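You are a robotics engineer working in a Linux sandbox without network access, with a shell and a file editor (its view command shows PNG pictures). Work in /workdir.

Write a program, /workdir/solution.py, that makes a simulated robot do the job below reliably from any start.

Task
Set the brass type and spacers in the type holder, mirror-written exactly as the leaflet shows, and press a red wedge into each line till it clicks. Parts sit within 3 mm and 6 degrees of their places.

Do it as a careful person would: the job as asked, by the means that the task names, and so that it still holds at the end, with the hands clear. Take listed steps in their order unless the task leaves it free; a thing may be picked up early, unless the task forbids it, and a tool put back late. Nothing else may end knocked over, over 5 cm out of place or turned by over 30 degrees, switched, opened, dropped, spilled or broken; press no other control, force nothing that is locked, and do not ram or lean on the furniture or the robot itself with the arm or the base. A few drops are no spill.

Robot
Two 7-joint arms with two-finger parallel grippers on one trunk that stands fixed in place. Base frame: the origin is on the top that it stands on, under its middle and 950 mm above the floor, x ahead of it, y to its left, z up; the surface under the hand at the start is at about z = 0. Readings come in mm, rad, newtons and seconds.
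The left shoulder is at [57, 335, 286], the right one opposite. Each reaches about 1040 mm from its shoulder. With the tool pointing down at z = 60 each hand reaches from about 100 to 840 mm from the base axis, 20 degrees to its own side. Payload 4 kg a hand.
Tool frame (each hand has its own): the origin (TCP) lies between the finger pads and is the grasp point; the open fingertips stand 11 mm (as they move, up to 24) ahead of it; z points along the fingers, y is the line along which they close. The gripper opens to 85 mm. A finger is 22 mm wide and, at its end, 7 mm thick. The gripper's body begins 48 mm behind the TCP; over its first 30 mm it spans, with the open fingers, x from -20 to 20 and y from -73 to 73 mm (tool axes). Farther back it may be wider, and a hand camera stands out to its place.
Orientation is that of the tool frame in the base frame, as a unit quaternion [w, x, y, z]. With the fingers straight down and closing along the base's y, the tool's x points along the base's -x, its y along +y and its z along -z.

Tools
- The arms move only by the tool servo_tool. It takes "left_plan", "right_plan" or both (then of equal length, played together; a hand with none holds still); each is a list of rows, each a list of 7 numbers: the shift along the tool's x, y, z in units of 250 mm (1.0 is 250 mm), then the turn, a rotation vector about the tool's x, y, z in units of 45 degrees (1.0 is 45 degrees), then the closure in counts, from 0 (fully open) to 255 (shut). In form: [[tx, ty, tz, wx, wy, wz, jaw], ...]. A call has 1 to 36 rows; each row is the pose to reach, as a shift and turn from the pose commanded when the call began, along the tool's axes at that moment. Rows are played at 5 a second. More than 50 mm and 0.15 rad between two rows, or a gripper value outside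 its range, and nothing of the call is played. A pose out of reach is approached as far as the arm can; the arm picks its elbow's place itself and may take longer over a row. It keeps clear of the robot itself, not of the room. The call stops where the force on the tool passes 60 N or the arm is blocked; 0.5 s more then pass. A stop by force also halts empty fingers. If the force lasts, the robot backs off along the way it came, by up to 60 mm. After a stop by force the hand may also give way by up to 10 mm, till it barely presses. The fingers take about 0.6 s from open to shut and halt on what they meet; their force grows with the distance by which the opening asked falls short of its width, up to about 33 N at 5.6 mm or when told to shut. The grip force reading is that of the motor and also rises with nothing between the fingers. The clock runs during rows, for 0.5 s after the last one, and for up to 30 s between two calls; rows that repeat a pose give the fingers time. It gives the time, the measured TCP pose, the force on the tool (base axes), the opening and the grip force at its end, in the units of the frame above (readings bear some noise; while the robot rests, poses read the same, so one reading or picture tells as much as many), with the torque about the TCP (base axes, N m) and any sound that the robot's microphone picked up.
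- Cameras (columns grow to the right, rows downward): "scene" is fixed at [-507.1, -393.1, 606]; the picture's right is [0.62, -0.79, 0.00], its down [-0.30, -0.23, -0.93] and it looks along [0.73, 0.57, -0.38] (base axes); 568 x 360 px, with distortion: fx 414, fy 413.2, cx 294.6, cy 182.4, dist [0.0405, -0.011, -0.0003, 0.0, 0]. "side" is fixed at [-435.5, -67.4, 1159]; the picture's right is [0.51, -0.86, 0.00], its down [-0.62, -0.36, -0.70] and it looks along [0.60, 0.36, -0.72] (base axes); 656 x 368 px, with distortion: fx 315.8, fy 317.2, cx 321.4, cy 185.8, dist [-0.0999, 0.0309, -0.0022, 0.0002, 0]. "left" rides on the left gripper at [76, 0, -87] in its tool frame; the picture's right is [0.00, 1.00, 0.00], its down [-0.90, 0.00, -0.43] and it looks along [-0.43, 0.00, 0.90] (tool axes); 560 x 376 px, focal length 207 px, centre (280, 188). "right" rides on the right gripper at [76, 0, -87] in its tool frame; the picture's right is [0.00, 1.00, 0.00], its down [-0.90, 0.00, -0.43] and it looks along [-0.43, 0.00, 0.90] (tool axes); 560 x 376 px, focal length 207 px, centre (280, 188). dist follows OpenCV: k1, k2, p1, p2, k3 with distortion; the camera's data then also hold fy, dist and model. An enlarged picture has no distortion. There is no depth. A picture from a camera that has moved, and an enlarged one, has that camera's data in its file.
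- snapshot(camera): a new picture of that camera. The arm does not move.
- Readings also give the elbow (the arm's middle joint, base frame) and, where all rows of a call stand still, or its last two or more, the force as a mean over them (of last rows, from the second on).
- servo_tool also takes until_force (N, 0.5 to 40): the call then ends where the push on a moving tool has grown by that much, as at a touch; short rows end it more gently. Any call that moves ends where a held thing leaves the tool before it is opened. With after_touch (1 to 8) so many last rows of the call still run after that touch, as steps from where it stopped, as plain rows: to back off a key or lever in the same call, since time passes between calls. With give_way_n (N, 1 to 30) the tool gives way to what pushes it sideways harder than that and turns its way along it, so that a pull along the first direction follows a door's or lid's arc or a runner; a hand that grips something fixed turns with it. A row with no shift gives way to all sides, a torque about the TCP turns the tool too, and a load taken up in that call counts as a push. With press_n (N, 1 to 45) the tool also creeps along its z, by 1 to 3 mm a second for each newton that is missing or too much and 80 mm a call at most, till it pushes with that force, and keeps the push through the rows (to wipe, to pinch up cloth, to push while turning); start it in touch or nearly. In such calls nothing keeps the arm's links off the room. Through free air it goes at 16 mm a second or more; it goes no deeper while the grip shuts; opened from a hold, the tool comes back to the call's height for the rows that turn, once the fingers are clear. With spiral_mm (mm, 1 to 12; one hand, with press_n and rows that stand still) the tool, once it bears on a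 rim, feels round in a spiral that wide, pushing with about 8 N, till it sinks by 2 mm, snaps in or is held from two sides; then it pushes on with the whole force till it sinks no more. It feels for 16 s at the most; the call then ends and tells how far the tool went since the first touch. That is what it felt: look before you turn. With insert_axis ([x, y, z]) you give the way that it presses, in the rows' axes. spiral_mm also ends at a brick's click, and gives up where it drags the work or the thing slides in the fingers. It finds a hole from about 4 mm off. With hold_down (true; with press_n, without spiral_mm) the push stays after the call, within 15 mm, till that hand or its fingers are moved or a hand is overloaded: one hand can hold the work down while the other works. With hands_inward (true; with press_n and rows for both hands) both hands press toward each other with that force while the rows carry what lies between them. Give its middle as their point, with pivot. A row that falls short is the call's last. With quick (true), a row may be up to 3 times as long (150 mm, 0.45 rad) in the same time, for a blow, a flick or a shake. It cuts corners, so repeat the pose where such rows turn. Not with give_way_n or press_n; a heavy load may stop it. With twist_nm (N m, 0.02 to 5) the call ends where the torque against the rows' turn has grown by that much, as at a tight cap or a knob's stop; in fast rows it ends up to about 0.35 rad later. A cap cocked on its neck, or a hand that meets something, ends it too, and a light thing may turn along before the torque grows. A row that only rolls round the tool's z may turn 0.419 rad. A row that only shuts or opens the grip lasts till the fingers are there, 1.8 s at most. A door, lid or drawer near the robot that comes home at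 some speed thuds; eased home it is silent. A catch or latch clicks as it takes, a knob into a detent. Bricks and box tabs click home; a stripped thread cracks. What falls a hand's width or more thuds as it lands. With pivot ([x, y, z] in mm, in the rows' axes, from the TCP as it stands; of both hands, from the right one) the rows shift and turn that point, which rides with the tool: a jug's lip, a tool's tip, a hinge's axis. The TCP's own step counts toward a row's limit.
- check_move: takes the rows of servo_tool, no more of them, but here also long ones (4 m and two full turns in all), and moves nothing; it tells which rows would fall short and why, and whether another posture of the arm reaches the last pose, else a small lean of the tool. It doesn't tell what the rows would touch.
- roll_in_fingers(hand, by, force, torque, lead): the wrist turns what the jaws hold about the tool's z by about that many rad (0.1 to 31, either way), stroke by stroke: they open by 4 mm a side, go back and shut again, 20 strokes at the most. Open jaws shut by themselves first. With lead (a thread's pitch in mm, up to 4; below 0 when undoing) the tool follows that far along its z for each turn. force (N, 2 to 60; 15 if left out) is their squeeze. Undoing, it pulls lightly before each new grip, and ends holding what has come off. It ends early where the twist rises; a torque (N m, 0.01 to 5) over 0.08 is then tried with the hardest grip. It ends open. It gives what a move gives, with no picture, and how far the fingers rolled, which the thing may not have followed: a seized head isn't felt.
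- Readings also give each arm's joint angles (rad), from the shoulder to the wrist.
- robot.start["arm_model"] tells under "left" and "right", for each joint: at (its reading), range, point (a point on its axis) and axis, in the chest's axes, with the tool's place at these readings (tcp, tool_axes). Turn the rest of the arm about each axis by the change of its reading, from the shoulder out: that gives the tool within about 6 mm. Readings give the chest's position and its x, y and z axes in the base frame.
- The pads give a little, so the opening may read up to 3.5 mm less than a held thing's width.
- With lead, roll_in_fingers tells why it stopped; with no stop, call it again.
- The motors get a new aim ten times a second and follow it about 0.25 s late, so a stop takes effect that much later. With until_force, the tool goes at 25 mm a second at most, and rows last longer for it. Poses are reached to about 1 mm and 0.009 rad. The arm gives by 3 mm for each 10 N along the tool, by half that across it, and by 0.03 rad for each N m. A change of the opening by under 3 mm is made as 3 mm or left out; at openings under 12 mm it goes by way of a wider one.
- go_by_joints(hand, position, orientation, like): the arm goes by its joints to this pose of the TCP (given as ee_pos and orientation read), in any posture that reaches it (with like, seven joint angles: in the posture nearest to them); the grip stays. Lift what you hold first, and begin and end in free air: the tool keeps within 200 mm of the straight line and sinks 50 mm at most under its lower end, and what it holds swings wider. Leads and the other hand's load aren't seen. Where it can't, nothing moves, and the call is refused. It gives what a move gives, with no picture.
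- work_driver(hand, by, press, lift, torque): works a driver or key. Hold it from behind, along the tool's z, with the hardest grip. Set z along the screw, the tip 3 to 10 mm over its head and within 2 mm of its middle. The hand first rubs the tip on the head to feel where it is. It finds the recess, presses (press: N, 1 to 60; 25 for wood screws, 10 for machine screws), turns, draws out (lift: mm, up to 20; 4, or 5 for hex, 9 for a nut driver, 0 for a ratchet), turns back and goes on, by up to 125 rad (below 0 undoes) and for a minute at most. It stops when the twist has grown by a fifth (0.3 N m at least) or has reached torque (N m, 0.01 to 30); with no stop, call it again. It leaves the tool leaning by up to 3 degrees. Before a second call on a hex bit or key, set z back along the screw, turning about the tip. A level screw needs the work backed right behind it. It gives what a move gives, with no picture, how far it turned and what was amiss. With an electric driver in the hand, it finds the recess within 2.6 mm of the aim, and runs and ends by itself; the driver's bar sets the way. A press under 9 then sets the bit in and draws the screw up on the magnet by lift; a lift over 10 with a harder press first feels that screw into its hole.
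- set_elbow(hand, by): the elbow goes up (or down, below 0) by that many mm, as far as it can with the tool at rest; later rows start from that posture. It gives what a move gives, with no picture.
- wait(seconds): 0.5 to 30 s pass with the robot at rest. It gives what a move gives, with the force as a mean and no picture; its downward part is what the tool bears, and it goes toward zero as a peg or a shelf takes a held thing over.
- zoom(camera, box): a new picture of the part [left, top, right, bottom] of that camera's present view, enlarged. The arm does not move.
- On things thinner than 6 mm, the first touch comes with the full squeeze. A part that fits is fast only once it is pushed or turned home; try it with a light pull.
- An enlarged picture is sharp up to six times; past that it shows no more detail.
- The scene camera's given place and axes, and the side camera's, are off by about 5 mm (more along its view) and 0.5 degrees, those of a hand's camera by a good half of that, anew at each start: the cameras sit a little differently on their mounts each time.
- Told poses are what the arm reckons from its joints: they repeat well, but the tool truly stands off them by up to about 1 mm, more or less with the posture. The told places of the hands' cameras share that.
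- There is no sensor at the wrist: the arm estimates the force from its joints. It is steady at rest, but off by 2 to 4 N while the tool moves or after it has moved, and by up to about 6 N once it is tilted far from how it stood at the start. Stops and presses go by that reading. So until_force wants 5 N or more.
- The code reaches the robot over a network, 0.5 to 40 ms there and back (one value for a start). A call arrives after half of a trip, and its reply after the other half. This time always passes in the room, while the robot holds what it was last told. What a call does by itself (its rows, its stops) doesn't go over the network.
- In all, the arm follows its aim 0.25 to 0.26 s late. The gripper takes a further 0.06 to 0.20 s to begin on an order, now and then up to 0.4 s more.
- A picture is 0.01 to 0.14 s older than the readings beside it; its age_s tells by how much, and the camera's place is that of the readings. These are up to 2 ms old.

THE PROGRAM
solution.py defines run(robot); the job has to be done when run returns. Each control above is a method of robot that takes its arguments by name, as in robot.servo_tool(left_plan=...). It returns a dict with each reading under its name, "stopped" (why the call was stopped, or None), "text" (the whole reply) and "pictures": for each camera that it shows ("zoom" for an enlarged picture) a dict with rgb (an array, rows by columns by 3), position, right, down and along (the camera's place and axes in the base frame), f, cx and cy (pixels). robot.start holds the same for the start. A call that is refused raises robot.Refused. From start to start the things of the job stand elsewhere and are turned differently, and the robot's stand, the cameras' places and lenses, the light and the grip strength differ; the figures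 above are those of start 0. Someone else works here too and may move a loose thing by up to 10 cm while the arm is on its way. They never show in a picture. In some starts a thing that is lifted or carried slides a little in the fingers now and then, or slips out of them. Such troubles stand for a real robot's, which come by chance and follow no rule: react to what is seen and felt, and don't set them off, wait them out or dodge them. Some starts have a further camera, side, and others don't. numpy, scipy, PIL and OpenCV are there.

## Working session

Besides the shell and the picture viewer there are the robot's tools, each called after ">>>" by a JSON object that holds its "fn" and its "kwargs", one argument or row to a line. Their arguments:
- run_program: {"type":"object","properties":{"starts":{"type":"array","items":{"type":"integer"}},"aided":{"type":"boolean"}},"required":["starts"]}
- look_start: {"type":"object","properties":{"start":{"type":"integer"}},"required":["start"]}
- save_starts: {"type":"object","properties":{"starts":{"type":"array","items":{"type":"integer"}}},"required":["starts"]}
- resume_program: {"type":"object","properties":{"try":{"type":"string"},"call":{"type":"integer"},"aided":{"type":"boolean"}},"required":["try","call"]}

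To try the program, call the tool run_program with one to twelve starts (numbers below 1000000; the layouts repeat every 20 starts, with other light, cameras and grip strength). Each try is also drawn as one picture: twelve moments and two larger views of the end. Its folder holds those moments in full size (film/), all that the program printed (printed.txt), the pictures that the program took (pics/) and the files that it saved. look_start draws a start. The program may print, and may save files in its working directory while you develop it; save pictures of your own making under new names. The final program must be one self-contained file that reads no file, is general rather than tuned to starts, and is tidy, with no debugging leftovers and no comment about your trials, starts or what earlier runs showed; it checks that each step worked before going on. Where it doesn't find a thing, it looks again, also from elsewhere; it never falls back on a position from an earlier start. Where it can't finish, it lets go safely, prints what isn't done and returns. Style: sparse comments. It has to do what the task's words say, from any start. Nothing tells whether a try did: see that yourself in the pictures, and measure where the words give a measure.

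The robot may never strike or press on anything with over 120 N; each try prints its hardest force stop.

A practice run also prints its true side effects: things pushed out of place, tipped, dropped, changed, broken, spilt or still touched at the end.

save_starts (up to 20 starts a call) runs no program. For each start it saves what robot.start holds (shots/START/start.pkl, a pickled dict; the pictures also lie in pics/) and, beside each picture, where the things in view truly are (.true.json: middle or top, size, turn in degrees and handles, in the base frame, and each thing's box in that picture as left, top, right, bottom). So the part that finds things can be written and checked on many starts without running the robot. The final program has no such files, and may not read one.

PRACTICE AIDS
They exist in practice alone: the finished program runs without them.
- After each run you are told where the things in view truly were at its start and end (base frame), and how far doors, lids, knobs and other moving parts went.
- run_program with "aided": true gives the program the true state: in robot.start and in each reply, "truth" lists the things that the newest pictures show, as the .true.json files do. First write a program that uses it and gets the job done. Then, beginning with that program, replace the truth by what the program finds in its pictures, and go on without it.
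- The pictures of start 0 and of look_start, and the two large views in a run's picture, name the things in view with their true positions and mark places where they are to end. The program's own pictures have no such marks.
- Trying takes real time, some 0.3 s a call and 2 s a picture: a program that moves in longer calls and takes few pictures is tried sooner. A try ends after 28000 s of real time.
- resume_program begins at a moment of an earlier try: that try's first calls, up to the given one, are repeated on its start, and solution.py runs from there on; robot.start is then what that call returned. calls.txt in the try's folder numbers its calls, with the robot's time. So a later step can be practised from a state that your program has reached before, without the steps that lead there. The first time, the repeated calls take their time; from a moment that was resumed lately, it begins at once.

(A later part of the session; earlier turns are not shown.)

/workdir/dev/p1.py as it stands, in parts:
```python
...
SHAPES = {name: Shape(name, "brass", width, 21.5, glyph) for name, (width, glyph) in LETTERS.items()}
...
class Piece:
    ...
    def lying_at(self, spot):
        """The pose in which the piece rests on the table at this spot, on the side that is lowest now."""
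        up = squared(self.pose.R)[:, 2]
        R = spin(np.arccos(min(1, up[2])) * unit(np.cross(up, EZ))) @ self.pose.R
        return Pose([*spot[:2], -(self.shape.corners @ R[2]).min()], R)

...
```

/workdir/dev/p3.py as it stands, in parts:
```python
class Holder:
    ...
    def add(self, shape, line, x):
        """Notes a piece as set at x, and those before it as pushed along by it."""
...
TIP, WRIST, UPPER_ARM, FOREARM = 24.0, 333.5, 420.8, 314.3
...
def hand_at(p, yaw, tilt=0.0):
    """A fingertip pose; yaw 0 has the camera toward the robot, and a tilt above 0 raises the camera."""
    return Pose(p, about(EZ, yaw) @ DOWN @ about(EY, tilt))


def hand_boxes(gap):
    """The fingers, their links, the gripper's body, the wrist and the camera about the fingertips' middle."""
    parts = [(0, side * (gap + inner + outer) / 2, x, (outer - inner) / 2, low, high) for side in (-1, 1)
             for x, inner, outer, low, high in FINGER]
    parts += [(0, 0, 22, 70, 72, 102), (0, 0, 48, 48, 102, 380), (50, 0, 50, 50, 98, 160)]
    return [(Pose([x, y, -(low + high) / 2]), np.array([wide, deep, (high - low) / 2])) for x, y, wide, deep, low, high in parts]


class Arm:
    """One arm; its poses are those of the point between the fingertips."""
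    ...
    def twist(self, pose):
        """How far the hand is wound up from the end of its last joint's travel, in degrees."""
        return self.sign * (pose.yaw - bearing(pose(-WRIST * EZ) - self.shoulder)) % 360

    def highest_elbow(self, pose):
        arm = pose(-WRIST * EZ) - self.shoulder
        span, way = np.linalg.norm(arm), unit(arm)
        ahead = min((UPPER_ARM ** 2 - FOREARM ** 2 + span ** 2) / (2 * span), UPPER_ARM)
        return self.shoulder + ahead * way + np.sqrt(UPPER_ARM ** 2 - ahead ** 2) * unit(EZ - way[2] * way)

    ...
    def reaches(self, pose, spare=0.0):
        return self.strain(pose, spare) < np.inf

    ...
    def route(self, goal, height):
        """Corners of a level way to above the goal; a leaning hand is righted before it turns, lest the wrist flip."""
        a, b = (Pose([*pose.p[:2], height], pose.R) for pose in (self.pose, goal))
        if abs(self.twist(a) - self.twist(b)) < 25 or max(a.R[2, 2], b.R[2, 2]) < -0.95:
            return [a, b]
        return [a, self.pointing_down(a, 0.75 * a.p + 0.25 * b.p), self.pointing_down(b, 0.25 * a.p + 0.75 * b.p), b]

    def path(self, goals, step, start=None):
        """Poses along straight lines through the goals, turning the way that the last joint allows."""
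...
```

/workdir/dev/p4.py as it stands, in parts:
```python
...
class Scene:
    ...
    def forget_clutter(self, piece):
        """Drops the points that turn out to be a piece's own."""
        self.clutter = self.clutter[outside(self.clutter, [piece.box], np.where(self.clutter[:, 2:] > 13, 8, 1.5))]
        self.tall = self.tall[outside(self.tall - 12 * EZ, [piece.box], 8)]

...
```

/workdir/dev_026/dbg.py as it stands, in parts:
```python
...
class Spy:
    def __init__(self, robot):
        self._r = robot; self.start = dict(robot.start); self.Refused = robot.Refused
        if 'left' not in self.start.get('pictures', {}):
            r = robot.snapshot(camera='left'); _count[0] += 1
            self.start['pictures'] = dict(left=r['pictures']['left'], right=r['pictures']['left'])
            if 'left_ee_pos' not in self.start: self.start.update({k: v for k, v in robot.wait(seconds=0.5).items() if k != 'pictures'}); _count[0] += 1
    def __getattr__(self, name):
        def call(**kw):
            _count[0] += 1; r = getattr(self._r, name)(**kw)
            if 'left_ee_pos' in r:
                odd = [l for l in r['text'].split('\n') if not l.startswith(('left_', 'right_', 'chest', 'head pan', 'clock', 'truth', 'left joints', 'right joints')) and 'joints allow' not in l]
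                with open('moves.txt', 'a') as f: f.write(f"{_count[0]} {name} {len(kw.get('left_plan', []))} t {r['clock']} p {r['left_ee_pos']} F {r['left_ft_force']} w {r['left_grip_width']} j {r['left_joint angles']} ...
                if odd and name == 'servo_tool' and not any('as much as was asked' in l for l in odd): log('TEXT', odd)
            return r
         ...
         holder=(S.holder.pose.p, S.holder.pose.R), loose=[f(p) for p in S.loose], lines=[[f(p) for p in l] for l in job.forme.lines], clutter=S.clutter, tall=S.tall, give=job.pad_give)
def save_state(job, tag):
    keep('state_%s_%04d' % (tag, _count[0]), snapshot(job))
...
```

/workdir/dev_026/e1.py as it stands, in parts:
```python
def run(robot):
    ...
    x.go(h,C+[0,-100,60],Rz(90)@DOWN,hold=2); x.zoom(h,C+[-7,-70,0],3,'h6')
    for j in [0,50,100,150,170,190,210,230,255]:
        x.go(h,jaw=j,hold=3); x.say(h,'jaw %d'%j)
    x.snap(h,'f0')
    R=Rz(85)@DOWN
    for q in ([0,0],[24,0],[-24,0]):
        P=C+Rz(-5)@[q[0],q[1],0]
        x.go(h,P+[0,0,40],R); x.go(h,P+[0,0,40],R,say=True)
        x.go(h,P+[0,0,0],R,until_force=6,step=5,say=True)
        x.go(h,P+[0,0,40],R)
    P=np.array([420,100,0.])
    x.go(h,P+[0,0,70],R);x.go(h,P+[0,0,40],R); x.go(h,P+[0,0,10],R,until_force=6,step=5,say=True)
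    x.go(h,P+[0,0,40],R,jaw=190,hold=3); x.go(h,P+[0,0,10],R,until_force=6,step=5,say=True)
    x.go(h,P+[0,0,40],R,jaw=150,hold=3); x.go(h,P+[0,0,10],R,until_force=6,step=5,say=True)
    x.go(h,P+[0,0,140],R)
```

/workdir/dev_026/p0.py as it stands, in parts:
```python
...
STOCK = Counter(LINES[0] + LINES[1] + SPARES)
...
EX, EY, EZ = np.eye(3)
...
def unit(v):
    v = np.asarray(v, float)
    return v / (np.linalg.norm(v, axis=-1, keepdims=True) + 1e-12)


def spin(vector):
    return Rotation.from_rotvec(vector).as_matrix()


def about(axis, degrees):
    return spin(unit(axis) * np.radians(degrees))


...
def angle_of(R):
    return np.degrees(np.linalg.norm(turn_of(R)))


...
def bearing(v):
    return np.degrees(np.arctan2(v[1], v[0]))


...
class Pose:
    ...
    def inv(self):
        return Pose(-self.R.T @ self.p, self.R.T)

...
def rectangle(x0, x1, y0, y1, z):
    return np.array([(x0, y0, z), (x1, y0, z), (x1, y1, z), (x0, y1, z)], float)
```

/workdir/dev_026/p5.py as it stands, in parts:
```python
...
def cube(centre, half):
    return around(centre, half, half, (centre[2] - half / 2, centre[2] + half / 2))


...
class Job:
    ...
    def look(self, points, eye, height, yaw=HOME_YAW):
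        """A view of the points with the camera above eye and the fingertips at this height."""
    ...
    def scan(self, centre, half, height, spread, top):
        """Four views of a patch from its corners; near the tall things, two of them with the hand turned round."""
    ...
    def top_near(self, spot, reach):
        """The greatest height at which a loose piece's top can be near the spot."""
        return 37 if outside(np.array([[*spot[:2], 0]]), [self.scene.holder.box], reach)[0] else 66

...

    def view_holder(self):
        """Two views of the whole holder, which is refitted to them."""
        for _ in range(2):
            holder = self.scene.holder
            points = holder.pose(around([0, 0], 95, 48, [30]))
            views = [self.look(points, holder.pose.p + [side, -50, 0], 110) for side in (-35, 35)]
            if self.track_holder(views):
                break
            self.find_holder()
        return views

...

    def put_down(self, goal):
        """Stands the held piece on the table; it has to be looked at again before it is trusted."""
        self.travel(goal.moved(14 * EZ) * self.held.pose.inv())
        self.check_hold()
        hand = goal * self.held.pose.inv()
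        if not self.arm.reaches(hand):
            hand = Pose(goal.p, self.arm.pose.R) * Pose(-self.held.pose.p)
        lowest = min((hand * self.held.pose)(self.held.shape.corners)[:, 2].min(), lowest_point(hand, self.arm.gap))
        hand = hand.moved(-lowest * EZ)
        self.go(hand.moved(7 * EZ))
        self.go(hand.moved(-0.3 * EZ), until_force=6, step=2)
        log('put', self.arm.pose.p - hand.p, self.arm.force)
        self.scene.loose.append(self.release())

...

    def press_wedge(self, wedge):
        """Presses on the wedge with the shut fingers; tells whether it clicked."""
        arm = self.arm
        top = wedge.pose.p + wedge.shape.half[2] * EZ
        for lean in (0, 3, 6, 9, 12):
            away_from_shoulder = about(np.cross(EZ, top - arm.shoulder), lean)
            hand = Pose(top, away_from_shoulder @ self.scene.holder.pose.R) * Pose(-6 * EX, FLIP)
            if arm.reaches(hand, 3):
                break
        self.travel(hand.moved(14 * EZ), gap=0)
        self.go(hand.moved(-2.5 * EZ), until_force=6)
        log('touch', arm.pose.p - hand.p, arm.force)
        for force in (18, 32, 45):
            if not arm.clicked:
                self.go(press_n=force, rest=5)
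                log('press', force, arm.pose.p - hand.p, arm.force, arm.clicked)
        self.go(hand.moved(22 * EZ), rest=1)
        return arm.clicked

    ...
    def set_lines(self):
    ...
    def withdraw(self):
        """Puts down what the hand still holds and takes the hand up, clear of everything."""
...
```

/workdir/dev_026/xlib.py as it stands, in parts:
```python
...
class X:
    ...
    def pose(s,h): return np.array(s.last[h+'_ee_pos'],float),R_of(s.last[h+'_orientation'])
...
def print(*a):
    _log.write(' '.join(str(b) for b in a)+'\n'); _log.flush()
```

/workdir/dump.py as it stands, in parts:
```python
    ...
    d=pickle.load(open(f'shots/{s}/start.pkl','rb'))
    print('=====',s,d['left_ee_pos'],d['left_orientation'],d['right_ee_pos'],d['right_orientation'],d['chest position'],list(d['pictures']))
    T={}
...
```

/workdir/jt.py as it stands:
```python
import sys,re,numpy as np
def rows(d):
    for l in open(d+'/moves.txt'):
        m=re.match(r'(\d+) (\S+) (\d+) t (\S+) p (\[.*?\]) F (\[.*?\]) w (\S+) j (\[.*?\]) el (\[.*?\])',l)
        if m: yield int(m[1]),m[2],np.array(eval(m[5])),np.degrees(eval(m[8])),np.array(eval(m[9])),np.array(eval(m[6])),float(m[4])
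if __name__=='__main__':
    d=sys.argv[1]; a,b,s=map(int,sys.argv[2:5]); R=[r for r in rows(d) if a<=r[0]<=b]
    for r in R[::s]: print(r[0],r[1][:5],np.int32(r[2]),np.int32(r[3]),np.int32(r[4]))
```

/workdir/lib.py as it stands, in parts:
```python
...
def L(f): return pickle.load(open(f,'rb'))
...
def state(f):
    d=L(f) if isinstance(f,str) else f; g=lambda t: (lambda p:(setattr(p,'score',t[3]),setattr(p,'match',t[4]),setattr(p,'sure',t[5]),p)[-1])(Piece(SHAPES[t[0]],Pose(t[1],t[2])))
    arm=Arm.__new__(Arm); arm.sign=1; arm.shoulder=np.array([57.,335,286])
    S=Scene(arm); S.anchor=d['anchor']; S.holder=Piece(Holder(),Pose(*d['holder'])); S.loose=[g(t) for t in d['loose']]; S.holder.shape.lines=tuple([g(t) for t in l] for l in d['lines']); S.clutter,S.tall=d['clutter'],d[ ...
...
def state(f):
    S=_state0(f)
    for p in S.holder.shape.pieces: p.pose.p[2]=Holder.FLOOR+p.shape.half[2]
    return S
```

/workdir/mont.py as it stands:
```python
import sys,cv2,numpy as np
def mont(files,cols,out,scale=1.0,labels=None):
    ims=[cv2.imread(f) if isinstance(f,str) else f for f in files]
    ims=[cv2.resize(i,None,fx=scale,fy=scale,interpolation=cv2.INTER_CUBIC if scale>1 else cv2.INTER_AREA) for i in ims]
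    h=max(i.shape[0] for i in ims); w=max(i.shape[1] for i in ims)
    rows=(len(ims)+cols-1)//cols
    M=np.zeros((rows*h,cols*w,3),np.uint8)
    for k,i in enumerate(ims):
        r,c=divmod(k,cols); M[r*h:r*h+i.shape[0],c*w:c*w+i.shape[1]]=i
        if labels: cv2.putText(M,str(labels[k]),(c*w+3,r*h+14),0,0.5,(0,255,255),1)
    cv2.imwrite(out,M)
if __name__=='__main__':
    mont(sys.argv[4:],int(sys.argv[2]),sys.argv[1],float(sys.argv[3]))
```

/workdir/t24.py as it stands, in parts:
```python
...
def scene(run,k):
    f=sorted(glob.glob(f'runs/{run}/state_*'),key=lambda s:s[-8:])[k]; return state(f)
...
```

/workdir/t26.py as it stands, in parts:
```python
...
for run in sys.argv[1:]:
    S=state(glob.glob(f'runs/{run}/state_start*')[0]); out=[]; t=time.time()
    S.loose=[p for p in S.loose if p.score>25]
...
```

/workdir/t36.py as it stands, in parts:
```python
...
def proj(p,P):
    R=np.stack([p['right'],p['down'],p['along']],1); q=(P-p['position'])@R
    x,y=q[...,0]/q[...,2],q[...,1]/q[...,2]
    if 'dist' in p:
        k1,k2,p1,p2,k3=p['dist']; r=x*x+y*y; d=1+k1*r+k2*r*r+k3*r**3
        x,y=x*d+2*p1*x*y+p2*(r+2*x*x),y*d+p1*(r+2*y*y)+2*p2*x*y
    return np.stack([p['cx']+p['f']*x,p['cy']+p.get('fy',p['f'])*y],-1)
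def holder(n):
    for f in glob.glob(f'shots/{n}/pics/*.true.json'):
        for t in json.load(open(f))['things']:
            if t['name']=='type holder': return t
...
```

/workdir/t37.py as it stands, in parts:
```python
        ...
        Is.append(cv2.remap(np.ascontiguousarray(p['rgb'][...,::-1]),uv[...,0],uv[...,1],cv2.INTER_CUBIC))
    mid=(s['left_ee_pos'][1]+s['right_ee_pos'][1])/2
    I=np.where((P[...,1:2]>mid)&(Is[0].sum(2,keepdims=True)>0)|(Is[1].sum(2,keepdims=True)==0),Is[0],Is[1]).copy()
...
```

```bash
cd /workdir && cat > sweep.py <<'E'
from lib import *
from jt import rows
import json
M=L('shots/0/start.pkl')['arm_model']['left']
def fk(j):
    R=np.eye(3)
    for a,at,q in zip(M['axis'],M['at'],j): R=R@spin(unit(a)*(np.radians(q)-at))
    return Rotation.from_matrix(R@np.array(M['tool_axes']).T).as_matrix()
ring=np.array([[48*np.cos(a),48*np.sin(a),-z] for a in np.arange(8)*np.pi/4 for z in range(105,381,25)])
OUT=np.vstack([ring,[[x,y,-z] for x in(-22,22) for y in(-70,70) for z in(72,100)],[[x,y,-z] for x,w in((98,25),(70,48)) for y in(-w,w) for z in(100,130,160)]])
def depth(h,anchor):
    x,y,z=(h(OUT)-[*anchor,0]).T
    return np.minimum.reduce([y-110,265-z,(x+65-0.59*z)*0.86,215-x]).max(), np.minimum(x-230,260-z).max(), np.minimum.reduce([-y-425,120-z,x]).max()
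def poses(d):
    for n,name,p,j,el,F,t in rows(d):
        if name=='servo_tool': yield n,Pose(p,fk(j))*Pose(TIP*EZ),j
def mkarm():
    arm=Arm.__new__(Arm); arm.sign=1; arm.shoulder=np.array([57.,335,286]); return arm
if __name__=='__main__':
  for d in sys.argv[1:]:
    f=glob.glob(d+'/state_start*')
    if not f: continue
    anchor=L(f[0])['anchor']; arm=mkarm(); P=list(poses(d))[4:]; ends=[]; ways=[]
    for (n0,a,j),(n,b,_) in zip(P,P[1:]):
        e=np.array(depth(b,anchor))
        if e.max()>0: ends.append((e.max(),int(e.argmax()),n,np.int32(b.p-[*anchor,0]).tolist(),int(b.yaw%360),int(np.degrees(np.arccos(-b.R[2,2])))))
        if np.linalg.norm((a.p-b.p)[:2])>15 or angle_of(a.R@b.R.T)>15:
            arm.pose=arm.aim=a; arm.joints=j; r=arm.route(b,max(a.p[2],b.p[2],45))
            w=np.max([depth(q,anchor) for q in arm.path(r,15,r[0])],0)
            if w.max()>max(0,e.max(),*depth(a,anchor))+2: ways.append((w.max(),int(w.argmax()),n,np.int32(a.p-[*anchor,0]).tolist(),np.int32(b.p-[*anchor,0]).tolist()))
    print(d,'ends',len(ends),'ways',len(ways))
    for e in sorted(ends,reverse=True)[:3]: print('   end %.0f'%e[0],*e[1:])
    for e in sorted(ways,reverse=True)[:2]: print('   way %.0f'%e[0],*e[1:])
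E
python sweep.py runs/02[2-5]_*
```

```text
runs/022_start41 ends 45 ways 15
   end 19 0 937 [-11, 94, 58] 102 1
   end 19 0 940 [-10, 94, 83] 102 1
   end 19 0 939 [-10, 94, 83] 102 1
   way 8 0 730 [-26, 62, 56] [125, 18, 29]
   way 7 0 286 [125, 14, 105] [127, 18, 105]
runs/022_start64 ends 14 ways 2
   end 10 0 224 [124, 14, 38] 255 1
   end 10 0 221 [124, 14, 15] 255 1
   end 10 0 223 [125, 14, 8] 255 1
   way 6 0 250 [124, 12, 105] [126, 19, 104]
   way 4 0 243 [124, 13, 54] [124, 12, 25]
runs/022_start69 ends 58 ways 15
   end 47 1 767 [176, -21, 55] 201 0
   end 37 1 758 [245, -7, 125] 34 30
   end 34 1 764 [235, -4, 14] 35 28
   way 69 1 767 [234, -4, 38] [176, -21, 55]
   way 25 0 594 [-76, 72, 41] [125, 6, 58]
runs/022_start74 ends 77 ways 14
   end 55 0 594 [90, 97, 105] 162 14
   end 55 0 592 [90, 97, 30] 162 15
   end 32 0 649 [103, 70, 90] 149 0
   way 22 0 1021 [125, 7, 38] [-11, 39, 67]
   way 15 0 1132 [-24, 80, 63] [-23, 77, 52]
runs/025_start58 ends 20 ways 9
   end 9 0 322 [17, 81, 62] 96 0
   end 8 0 313 [17, 80, 56] 96 0
   end 8 0 320 [17, 80, 53] 96 0
   way 7 0 152 [124, 15, 55] [124, 15, 27]
   way 7 1 488 [127, -19, 105] [139, 16, 105]
runs/025_start68 ends 30 ways 4
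   end 18 1 324 [180, -87, 25] 109 14
   end 18 1 319 [180, -86, 25] 108 15
   end 18 1 321 [180, -87, 15] 109 15
   way 6 1 118 [127, -19, 104] [139, 16, 104]
   way 6 1 595 [127, -19, 105] [139, 16, 105]
runs/025_start70 ends 24 ways 8
   end 10 0 229 [25, 82, 30] 89 0
   end 10 0 230 [25, 82, 30] 89 0
   end 8 0 228 [25, 82, 52] 89 0
   way 21 1 328 [123, -33, 105] [127, 20, 104]
   way 6 0 441 [124, 14, 54] [125, 15, 27]
runs/025_start71 ends 30 ways 15
   end 15 0 298 [27, 77, 29] 85 0
   end 14 0 299 [27, 76, 29] 84 0
   end 11 0 305 [27, 76, 37] 84 0
   way 11 0 509 [53, 20, 104] [65, 19, 89]
   way 8 0 508 [10, 20, 104] [53, 20, 104]
runs/025_start72 ends 18 ways 7
   end 20 0 583 [127, 26, 4] 254 1
   end 20 0 584 [127, 26, 3] 254 1
   end 20 0 585 [127, 26, 34] 254 1
   way 20 1 495 [125, -29, 105] [126, 19, 105]
   way 19 1 354 [124, -29, 105] [126, 20, 104]
runs/025_start73 ends 23 ways 13
   end 20 0 250 [128, 27, 8] 254 0
   end 20 0 248 [127, 27, 14] 254 0
   end 20 0 251 [128, 26, 38] 254 0
   way 7 1 546 [138, -59, 27] [125, 14, 18]
   way 6 1 140 [126, -19, 104] [139, 16, 104]
```

```bash
cd /workdir && cat > moved.py <<'E'
import cv2,sys,glob,numpy as np
T=[]
for d in sys.argv[1:]:
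    f=sorted(glob.glob(d+'/film/*.png')); a,b=(cv2.imread(f[i],0) for i in(0,-1))
    I=np.dstack([a,a,b]); I=cv2.resize(I,(520,int(520*I.shape[0]/I.shape[1])),interpolation=cv2.INTER_AREA)
    I=np.pad(I,((0,max(0,340-I.shape[0])),(0,0),(0,0)))[:340]
    cv2.putText(I,d[5:],(5,20),0,0.6,(0,255,255),2); T.append(I)
while len(T)%3: T.append(0*T[0])
cv2.imwrite('o.png',np.vstack([np.hstack(T[i:i+3]) for i in range(0,len(T),3)]))
E
python moved.py runs/026* runs/027*
```

```text
(no output)
```

View /workdir/o.png

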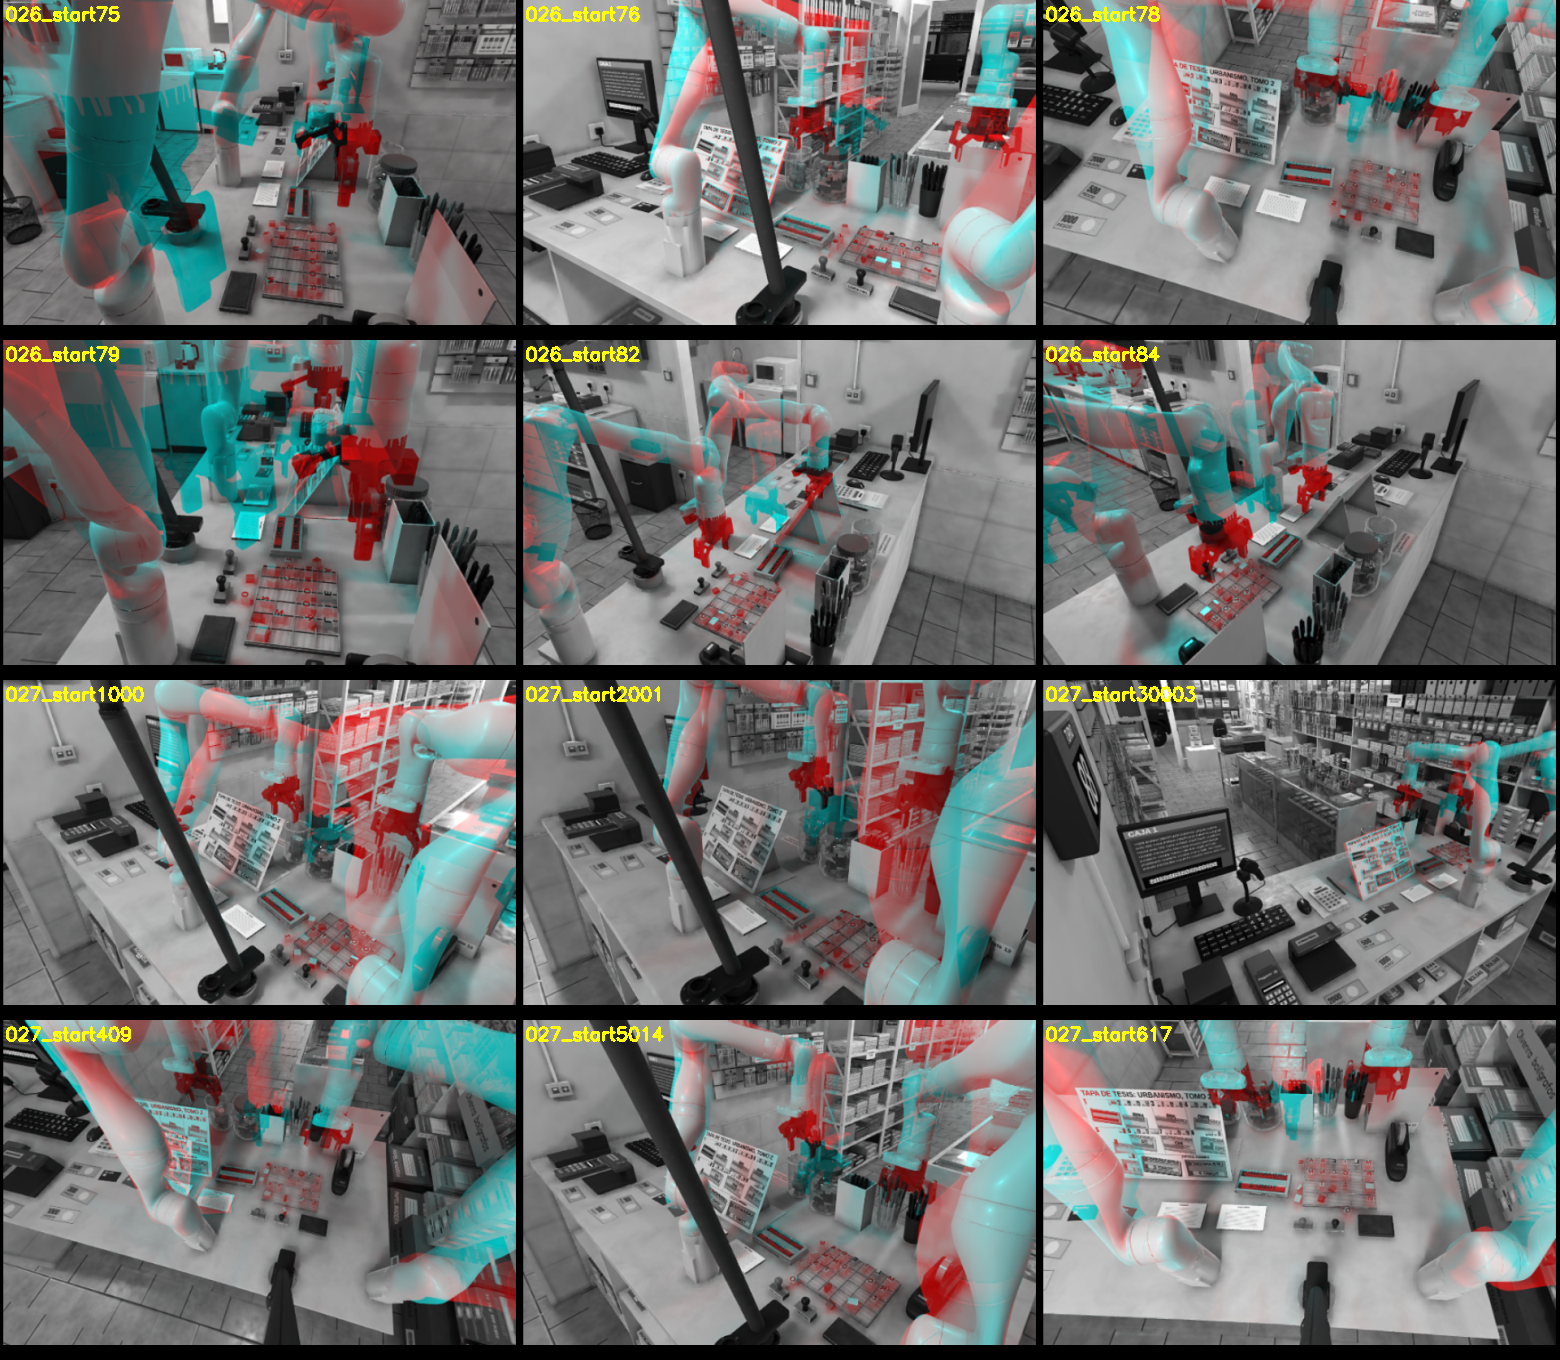

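```bash
cd /workdir && cat > t38.py <<'E'
from lib import *
from t36 import proj
c=[]
for n in range(20):
    s=L(f'shots/{n}/start.pkl')
    for k in('scene','side'):
        p=s['pictures'][k]
        for side in('left','right'):
            w,x,y,z=s[side+'_orientation']; H=Pose(s[side+'_ee_pos'],Rotation.from_quat([x,y,z,w]).as_matrix())*Pose(TIP*EZ)
            mid=H([20,0,-130]); d=(mid-p['position'])@p['along']; uv=proj(p,mid); h,w_=p['rgb'].shape[:2]; sc=p['f']/d
            way=unit(H.inv()(p['position'])-[0,0,-130])
            if d>0 and 100*sc<uv[0]<w_-100*sc and 100*sc<uv[1]<h-100*sc: c.append((sc,n,k,side,H,p,uv,way))
T=[]
A=sorted((x for x in c if abs(x[7][1])>0.85),key=lambda x:-x[0])[:4]+sorted((x for x in c if abs(x[7][0])>0.75),key=lambda x:-x[0])[:4]
for sc,n,k,side,H,p,uv,way in A:
    print(n,k,side,sc,way)
    K=1.2/sc; Mx=np.float32([[K,0,200-K*uv[0]],[0,K,280-K*uv[1]]]); I=cv2.warpAffine(np.ascontiguousarray(p['rgb'][...,::-1]),Mx,(400,480),flags=cv2.INTER_CUBIC)
    I=np.uint8(255*(I/255.)**0.6)
    for P,h in hand_boxes(85)[10:]:
        q=(H*P)(np.vstack([rectangle(-h[0],h[0],-h[1],h[1],z) for z in(-h[2],h[2])])); u=np.int32(proj(p,q)@Mx[:,:2].T+Mx[:,2])
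        for a,b in [(i,(i+1)%4) for i in range(4)]+[(4+i,4+(i+1)%4) for i in range(4)]+[(i,i+4) for i in range(4)]: cv2.line(I,tuple(u[a]),tuple(u[b]),(0,255,0),1)
    T.append(I)
cv2.imwrite('o.png',np.vstack([np.hstack(T[:4]),np.hstack(T[4:8])]))
E
python t38.py
```

```text
18 scene right 0.7582292367329349 [-0.   -0.98 -0.19]
6 scene right 0.7143801107681506 [ 0.24 -0.94 -0.24]
15 scene right 0.7121695647150863 [ 0.1  -0.99 -0.08]
1 side right 0.6488660943943352 [-0.15 -0.97 -0.18]
9 scene right 0.5339678585075306 [ 0.78 -0.52 -0.36]
3 scene right 0.5139739123604923 [ 0.88 -0.28 -0.38]
11 scene right 0.5135758664958033 [ 0.86 -0.41 -0.31]
4 scene right 0.49322510242085427 [ 0.96 -0.05 -0.28]
```

View /workdir/o.png

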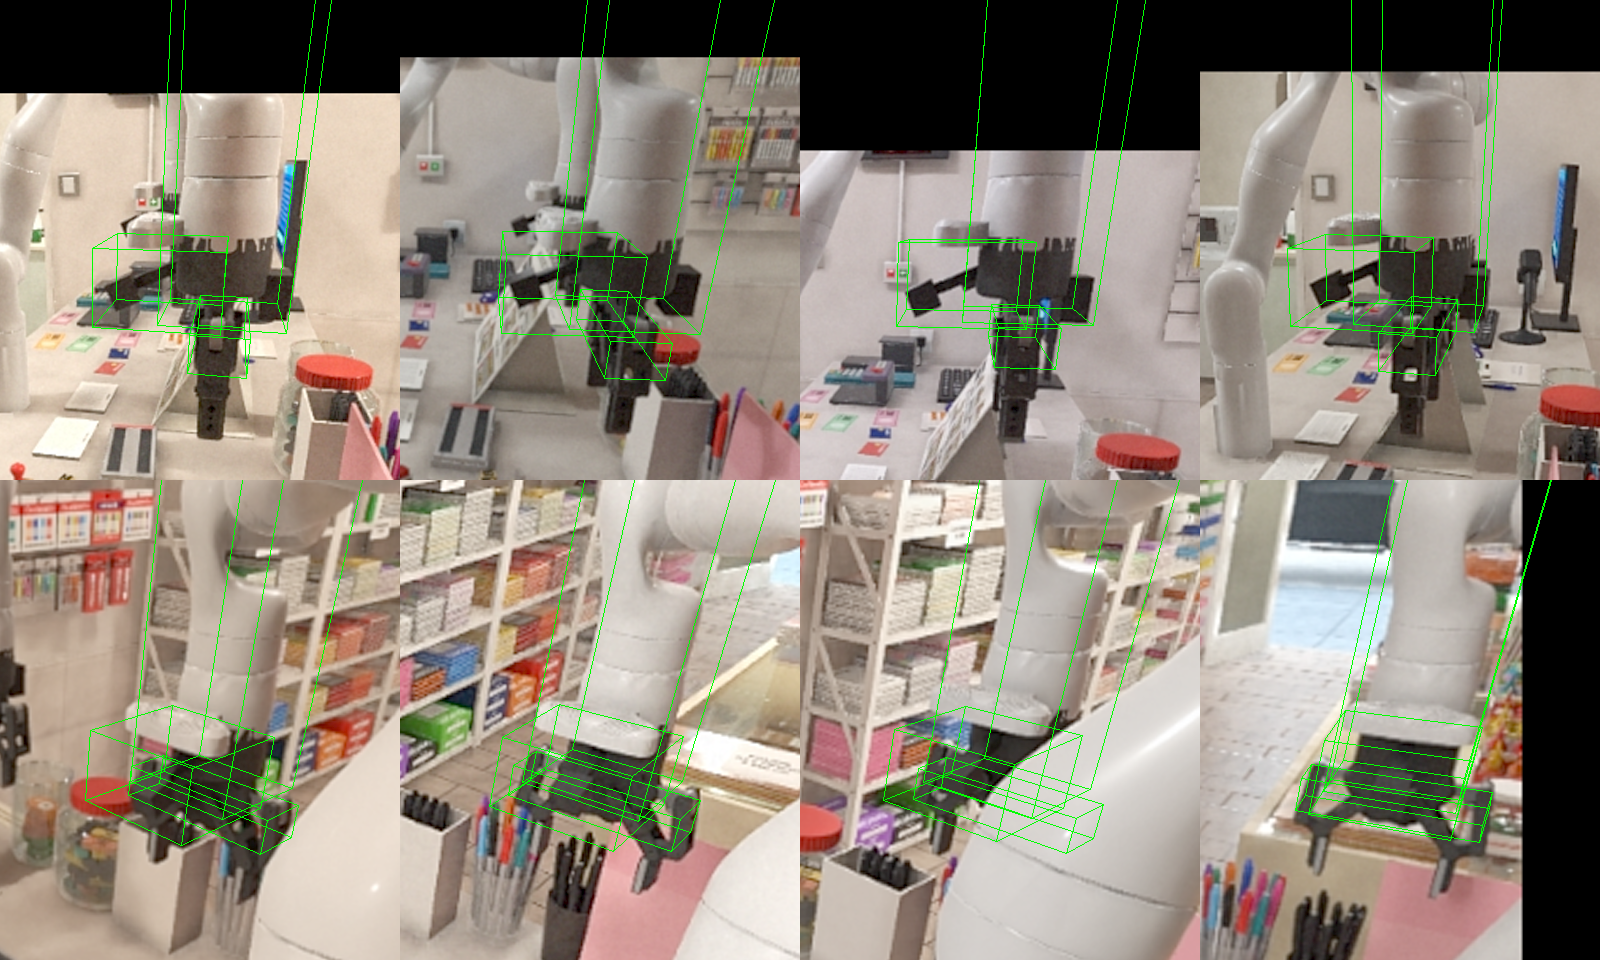

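```bash
cd /workdir && cat dev/e9.py; cat t24.py; grep -n "^class \|^def \|    def " dev/p1.py dev/p2.py; ls runs/025_start70 | grep state; for d in runs/*; do f=$(ls $d/state_start* 2>/dev/null); [ -n "$f" ] && echo -n "${d#runs/} "; done
```

```text
import random as _random
_insert = Job.insert
_dropped = Counter()
def _ins(self, line):
    key = line, len(self.forme.lines[line])
    rng = _random.Random(hash((key, round(self.scene.anchor[0], 2))))
    if not _dropped[key] and rng.random() < 0.25:
        _dropped[key] += 1
        slot = self.forme.slot(self.held.shape, line); arm = self.arm
        off = np.array([rng.uniform(-15, 25), rng.gauss(0, 9), 28 + rng.uniform(0, 8)])
        goal = self.scene.holder.pose * slot.moved(off) * self.held.pose.inv()
        goal = goal.moved(0, np.radians([rng.gauss(0, 3), rng.gauss(0, 6), rng.gauss(0, 15)]))
        if arm.reaches(goal, 3):
            self.travel(goal)
            log('DROP', self.held.name, off)
            way = self.scene.holder.pose.R @ [-rng.uniform(0, 12), rng.gauss(0, 4), 0]
            arm.move(goal.moved(way), gap=arm.gap + 6, step=4)
            arm.move(arm.aim.moved(25 * EZ))
            self.go(gap=0)
    return _insert(self, line)
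Job.insert = _ins
_pick = Job.pick
_moved = []
def _pk(self, piece, grip):
    rng = _random.Random(round(self.scene.anchor[0]))
    when = rng.randrange(2, 17)
    if not _moved and len(self.forme.pieces) == when:
        _moved.append(1); a = rng.uniform(0, 6.28); r = rng.choice([8, 25, 60, 90])
        self.scene.holder.pose = self.scene.holder.pose.moved(r * np.array([np.cos(a), 0.6 * np.sin(a), 0]), [0, 0, rng.uniform(-0.2, 0.2)])
        log('HOLDER BELIEF MOVED', r, a)
    return _pick(self, piece, grip)
Job.pick = _pk
from lib import *
import lib, collections
lib.log=lambda *a:None
def scene(run,k):
    f=sorted(glob.glob(f'runs/{run}/state_*'),key=lambda s:s[-8:])[k]; return state(f)
def chain(S,name,line,P):
    sh=SHAPES[name]; p=Piece(sh,P); p.sure=True; out=[]
    for mv in range(1,7):
        r=S.plan(p,line,mv)
        if r is None: return out+['NONE']
        pose,grip,goal=r; tall=S.among_tall_things(pose*grip.hand) or goal is not None and S.among_tall_things(goal*grip.hand)
        out.append(f'{grip.tilt}/{grip.area:.0f}'+('T' if tall else ''))
        if goal is None: return out
        p.pose=Pose(goal.p,goal.R); p.pose.R=max(p.pose.R@sh.twins,key=lambda R:R[2,2])
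    return out+['LOOP']
if __name__=='__main__':
  rng=np.random.default_rng(int(sys.argv[1]))
  for run in sys.argv[2].split(','):
    S=scene(run,5)
    for name in sys.argv[3].split(','):
      sh=SHAPES[name]
      for up in ([1,0,0],[0,1,0],[0,0,-1]):
        if up[2] and sh.colour=='grey': continue
        R=about(EZ,rng.uniform(0,360))@axes_for(np.array(up))[0].T
        spot=S.free_spots(S.solids())[0]+rng.uniform(-15,15,2)
        t=time.time(); c=chain(S,name,0,Pose([*spot,-(sh.corners@R.T)[:,2].min()],R))
        print(run[-2:],name,up,'%.0fs'%(time.time()-t),*c,end=' | ',flush=True)
      print()
dev/p1.py:9:class View:
dev/p1.py:12:    def __init__(self, picture, mount, balance=1.0):
dev/p1.py:24:    def pixels(self, points):
dev/p1.py:28:    def pixel_size(self, point):
dev/p1.py:31:    def sees(self, points, screens=()):
dev/p1.py:42:    def sample(self, image, points):
dev/p1.py:46:    def find_edges(self, points, along, dark, reach):
dev/p1.py:70:class Shape:
dev/p1.py:73:    def __init__(self, name, colour, width, height, glyph="", foot=None):
dev/p1.py:102:    def behind_ink(self, points, eye):
dev/p1.py:110:    def outline(self, eye):
dev/p1.py:132:class Piece:
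dev/p1.py:133:    def __init__(self, shape, pose):
dev/p1.py:138:    def name(self):
dev/p1.py:142:    def corners(self):
dev/p1.py:146:    def box(self):
dev/p1.py:150:    def boxes(self):
dev/p1.py:154:    def bottom(self):
dev/p1.py:158:    def clear(self):
dev/p1.py:162:    def upright(self):
dev/p1.py:166:    def standing(self):
dev/p1.py:170:    def lean(self):
dev/p1.py:173:    def lying_at(self, spot):
dev/p1.py:179:    def evidence(self, view, reach, screens):
dev/p1.py:188:    def fit(self, views, reaches=(3, 2, 1.2, 0.8, 0.6), screens=(), play=LOOSE, axes=np.eye(3)):
dev/p1.py:203:    def judge(self, views, screens=(), across=None):
dev/p1.py:218:    def ink_score(self, view, screens):
dev/p1.py:241:def colour_at(views, points):
dev/p1.py:251:def ridges(view, points):
dev/p1.py:261:class Slices:
dev/p1.py:266:    def __init__(self, views, centre, half):
dev/p1.py:273:    def agreement(self, points):
dev/p1.py:283:    def cloud(self, top=72):
dev/p1.py:305:    def faces(self, heights):
dev/p2.py:6:def letter_patterns():
dev/p2.py:24:def read_letters(views, frame):
dev/p2.py:46:def postures(colour):
dev/p2.py:60:def off_support(spot, screens):
dev/p2.py:67:def merit(piece, screens=()):
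dev/p2.py:73:def blocks_under(frame, width, colour, screens):
dev/p2.py:77:    def misfit(half):
dev/p2.py:87:def identify(piece, views, screens=()):
dev/p2.py:102:def overlap(a, b):
dev/p2.py:110:def best_of(guesses, views, screens):
dev/p2.py:117:def piece_under(views, frame, width, screens):
dev/p2.py:126:def box_turns():
dev/p2.py:141:def hunt(views, shape, spot, known):
dev/p2.py:156:        def cells(local, limit, size=step):
dev/p2.py:185:def tumbled_piece(views, spot, known, screens):
dev/p2.py:205:def in_the_fingers(piece, view, hand):
dev/p2.py:207:    def best(guesses, play):
dev/p2.py:223:def apart(pieces, screens=()):
dev/p2.py:231:def outside(points, boxes, margin):
dev/p2.py:238:def corners_in(points, ways):
dev/p2.py:245:def find_pieces(views, centre, half, fixed=(), known=(), guesses=(), top=37):
state_2_0470.pkl
state_A_0118.pkl
state_B_0104.pkl
state_I_0146.pkl
state_M_0174.pkl
state_M_0302.pkl
state_N_0132.pkl
state_O_0188.pkl
state_O_0288.pkl
state_O_0374.pkl
state_R_0090.pkl
state_S_0160.pkl
state_T_0274.pkl
state_U_0076.pkl
state_start_0062.pkl
state_thin_0397.pkl
state_wedge_0237.pkl
state_wedge_0565.pkl
state_wide_0260.pkl
state_wide_0493.pkl
008_start19 008_start3 011_start13 011_start14 011_start15 011_start19 011_start2 011_start8 012_start22 012_start28 012_start33 012_start34 012_start35 012_start39 013_start40 013_start41 013_start43 013_start45 013_start47 013_start50 014_start46 014_start48 014_start49 014_start51 014_start52 014_start53 014_start54 014_start55 014_start56 017_start59 017_start62 017_start64 017_start69 017_start74 017_start77 020_start41 020_start64 020_start69 020_start74 021_start60 021_start61 021_start63 021_start65 021_start66 021_start67 022_start41 022_start64 022_start69 022_start74 025_start58 025_start68 025_start70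 025_start71 025_start72 025_start73 
```

```bash
cd /workdir && cat > kin.py <<'E'
"""Kinematic replay of the whole job on a perfect robot; reports how deep the hand gets into the envelope of the tall things."""
import sys,os
SRC=os.environ.get('SRC','dev')
import lib
from lib import *
for f in('p0','p1','p2','p3','p4','p5'): exec(compile(open(f'/workdir/{SRC}/{f}.py').read(),f'{SRC}/{f}.py','exec'),lib.__dict__)
from lib import *
for n in('log','keep','save_state','pack','snapshot'): setattr(lib,n,lambda *a:None)
lib._count=[0]
ring=np.array([[40*np.cos(a),40*np.sin(a),-z] for a in np.arange(12)*np.pi/6 for z in range(110,381,20)])
OUT=np.vstack([ring,[[x,s*y,-z] for s in(-1,1) for x,y,zs in((92,22,(105,130)),(72,47,(160,180)),(-57,18,(102,135)),(20,70,(72,100)),(-20,70,(72,100))) for z in zs]])
def depth(h,anchor):
    x,y,z=(h(OUT)-[*anchor,0]).T
    return np.minimum.reduce([y-110,265-z,(x+65-0.59*z)*0.86,215-x]).max(), np.minimum(x-230,260-z).max(), np.minimum.reduce([-y-425,120-z,x]).max()
class Dummy:
    def __init__(s): s.screens=[]; s.pose=Pose()
class Robot:
    class Refused(Exception): pass
    def __init__(s,anchor):
        s.tip=hand_at([anchor[0]+100,anchor[1]-30,165],90); s.gap=85; s.block=0; s.anchor=anchor; s.worst=[]; s.rows=0; s.slow=0; s.tag=''; s.bad=[]
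        s.k=Arm.__new__(Arm); s.k.sign=1; s.k.shoulder=np.array([57.,335,286]); s.start=dict(s.reply(),pictures=dict(left=None))
    def reply(s,text=''):
        t=s.tip*Pose(-TIP*EZ); x,y,z,w=Rotation.from_matrix(t.R).as_quat()
        return {'left_ee_pos':t.p,'left_orientation':[w,x,y,z],'left_grip_width':s.gap,'left_joint angles':np.radians([0,0,0,90,0,70,180-s.k.twist(s.tip)]),'left_elbow':s.k.highest_elbow(s.tip),'stopped':None,'left_ft_force':[0,0,0],'text':text}
    def servo_tool(s,left_plan,**o):
        t=s.tip*Pose(-TIP*EZ); last=t; assert len(left_plan)<=36
        w=[]
        for r in left_plan:
            q=t*Pose(np.array(r[:3])*250,spin(np.array(r[3:6])*np.pi/4))
            assert np.linalg.norm(q.p-last.p)<50 and angle_of(q.R@last.R.T)<8.59,(q.p-last.p,angle_of(q.R@last.R.T))
            if 'until_force' in o: s.slow+=np.linalg.norm(q.p-last.p)/25
            last=q; s.tip=q*Pose(TIP*EZ); d=np.array(depth(s.tip,s.anchor)); w.append((d.max(),int(d.argmax()),s.tag,np.int32(s.tip.p-[*s.anchor,0]).tolist(),int(s.tip.yaw%360),int(np.degrees(np.arccos(min(1,-s.tip.R[2,2]))))))
            if not s.k.reaches(s.tip,-8): s.bad.append(w[-1][2:])
        s.worst.append(max(w)); s.rows+=len(left_plan)+2.5; s.gap=max(s.block,85.2*(1-left_plan[-1][6]/255))
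        return s.reply('heard click' if 'press_n' in o else '')
Arm.picture=lambda s,p:Dummy()
def fit(s,*a,**k): s.match=1.0; return s
Piece.fit=fit
lib.in_the_fingers=lambda p,v,h:fit(p)
lib.identify=lambda p,*a:p
Job.track_holder=lambda s,v:True
def examine(s,g):
    top=s.top_near(g.pose.p,15); s.robot.tag='scan'+g.name; s.scan(g.pose.p,(34,28),s.LOOK_HEIGHT+top-37,65,top)
    if g.shape.glyph and abs(g.pose.R[2,2])<0.72:
        s.robot.tag='side'+g.name; f=unit(g.pose.R[:,2]*[1,1,0]); s.look(cube(g.pose.p,25),g.pose.p+160*f,90,bearing(-f))
    g.sure=True; g.score=max(g.score,50); s.scene.forget_clutter(g)
    if g.lean<12: g.pose=g.lying_at(g.pose.p)
Job.examine=examine
Job.survey=lambda s,*a,**k:None
def wrapped(name,before=None):
    f=getattr(Job,name)
    def g(s,*a,**k):
        s.robot.tag=name+' '+(s.held.name if s.held else getattr(a[0],'name','') if a else '')
        if before: before(s,*a)
        return f(s,*a,**k)
    setattr(Job,name,g)
def onpick(s,p,g): s.robot.block=g.width; s.picks.append((p.name,g.tilt,round(g.area)))
wrapped('pick',onpick); wrapped('put_down'); wrapped('insert'); wrapped('press_wedge',lambda s,w:setattr(s.robot,'block',0)); wrapped('view_holder')
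def replay(run):
    S=state(glob.glob(f'{run}/state_start*')[0]); S.loose=[p for p in S.loose if p.score>25]
    have=Counter(p.name for p in S.loose)
    for p in sorted(S.loose,key=lambda p:p.score):
        for n in STOCK-have:
            if have[p.name]>STOCK[p.name]: have[p.name]-=1; have[n]+=1; p.shape=SHAPES[n]; p.pose=p.lying_at(p.pose.p); break
    for k,n in enumerate((STOCK-have).elements()):
        p=Piece(SHAPES[n],Pose([*(S.anchor+[170,-120-45*k]),0],about(EZ,-90))); p.pose=p.lying_at(p.pose.p); p.score=50; S.loose.append(p)
    R=Robot(S.anchor); J=Job(R); S.arm=J.arm; J.scene=S; J.forme=S.holder.shape; J.picks=[]; err=''
    try: J.set_lines(); J.view_holder(); J.withdraw()
    except GiveUp as e: err=str(e)
    W=sorted(R.worst,reverse=True)
    print(run[5:],'picks',len(J.picks),'t %.0f slow %.0f'%(R.rows/5,R.slow),'>0:',sum(w[0]>0 for w in W),'unreach',len(R.bad),R.bad[:1],'wedge',[p[1:] for p in J.picks if p[0]=='wedge'],err)
    seen=set()
    for w in W:
        if w[0]>-3 and w[2] not in seen and len(seen)<3: seen.add(w[2]); print('     %.0f'%w[0],*w[1:])
    sys.stdout.flush()
if __name__=='__main__':
    for run in sys.argv[1:]: replay(run)
E
time SRC=dev_026 python kin.py runs/022_start69 runs/025_start70 runs/025_start73 2>&1 | tail -30
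```

```text
022_start69 picks 24 t 501 slow 45 >0: 27 unreach 0 [] wedge [(0, 74), (15, 31), (-35, 94), (0, 111)] 
     18 0 insert wedge [21, 79, 32] 93 0
     16 0 press_wedge wedge [21, 80, 36] 93 0
     12 0 insert O [22, 63, 29] 93 0
025_start70 picks 25 t 527 slow 43 >0: 17 unreach 0 [] wedge [(-35, 40), (0, 111), (0, 190), (-35, 94), (0, 111)] 
     27 0 insert wedge [25, 81, 29] 89 0
     24 0 press_wedge wedge [25, 81, 36] 89 0
     12 0 insert O [25, 65, 29] 89 0
025_start73 picks 25 t 538 slow 35 >0: 33 unreach 0 [] wedge [(0, 37), (-35, 94), (0, 111), (-15, 77), (-35, 59), (-8, 97)] 
     25 0 insert wedge [23, 78, 29] 90 0
     21 0 press_wedge wedge [23, 78, 36] 90 0
     11 0 scanwedge [128, 26, 71] 254 0
real	1m18.134s
user	1m17.592s
sys	0m0.113s
```

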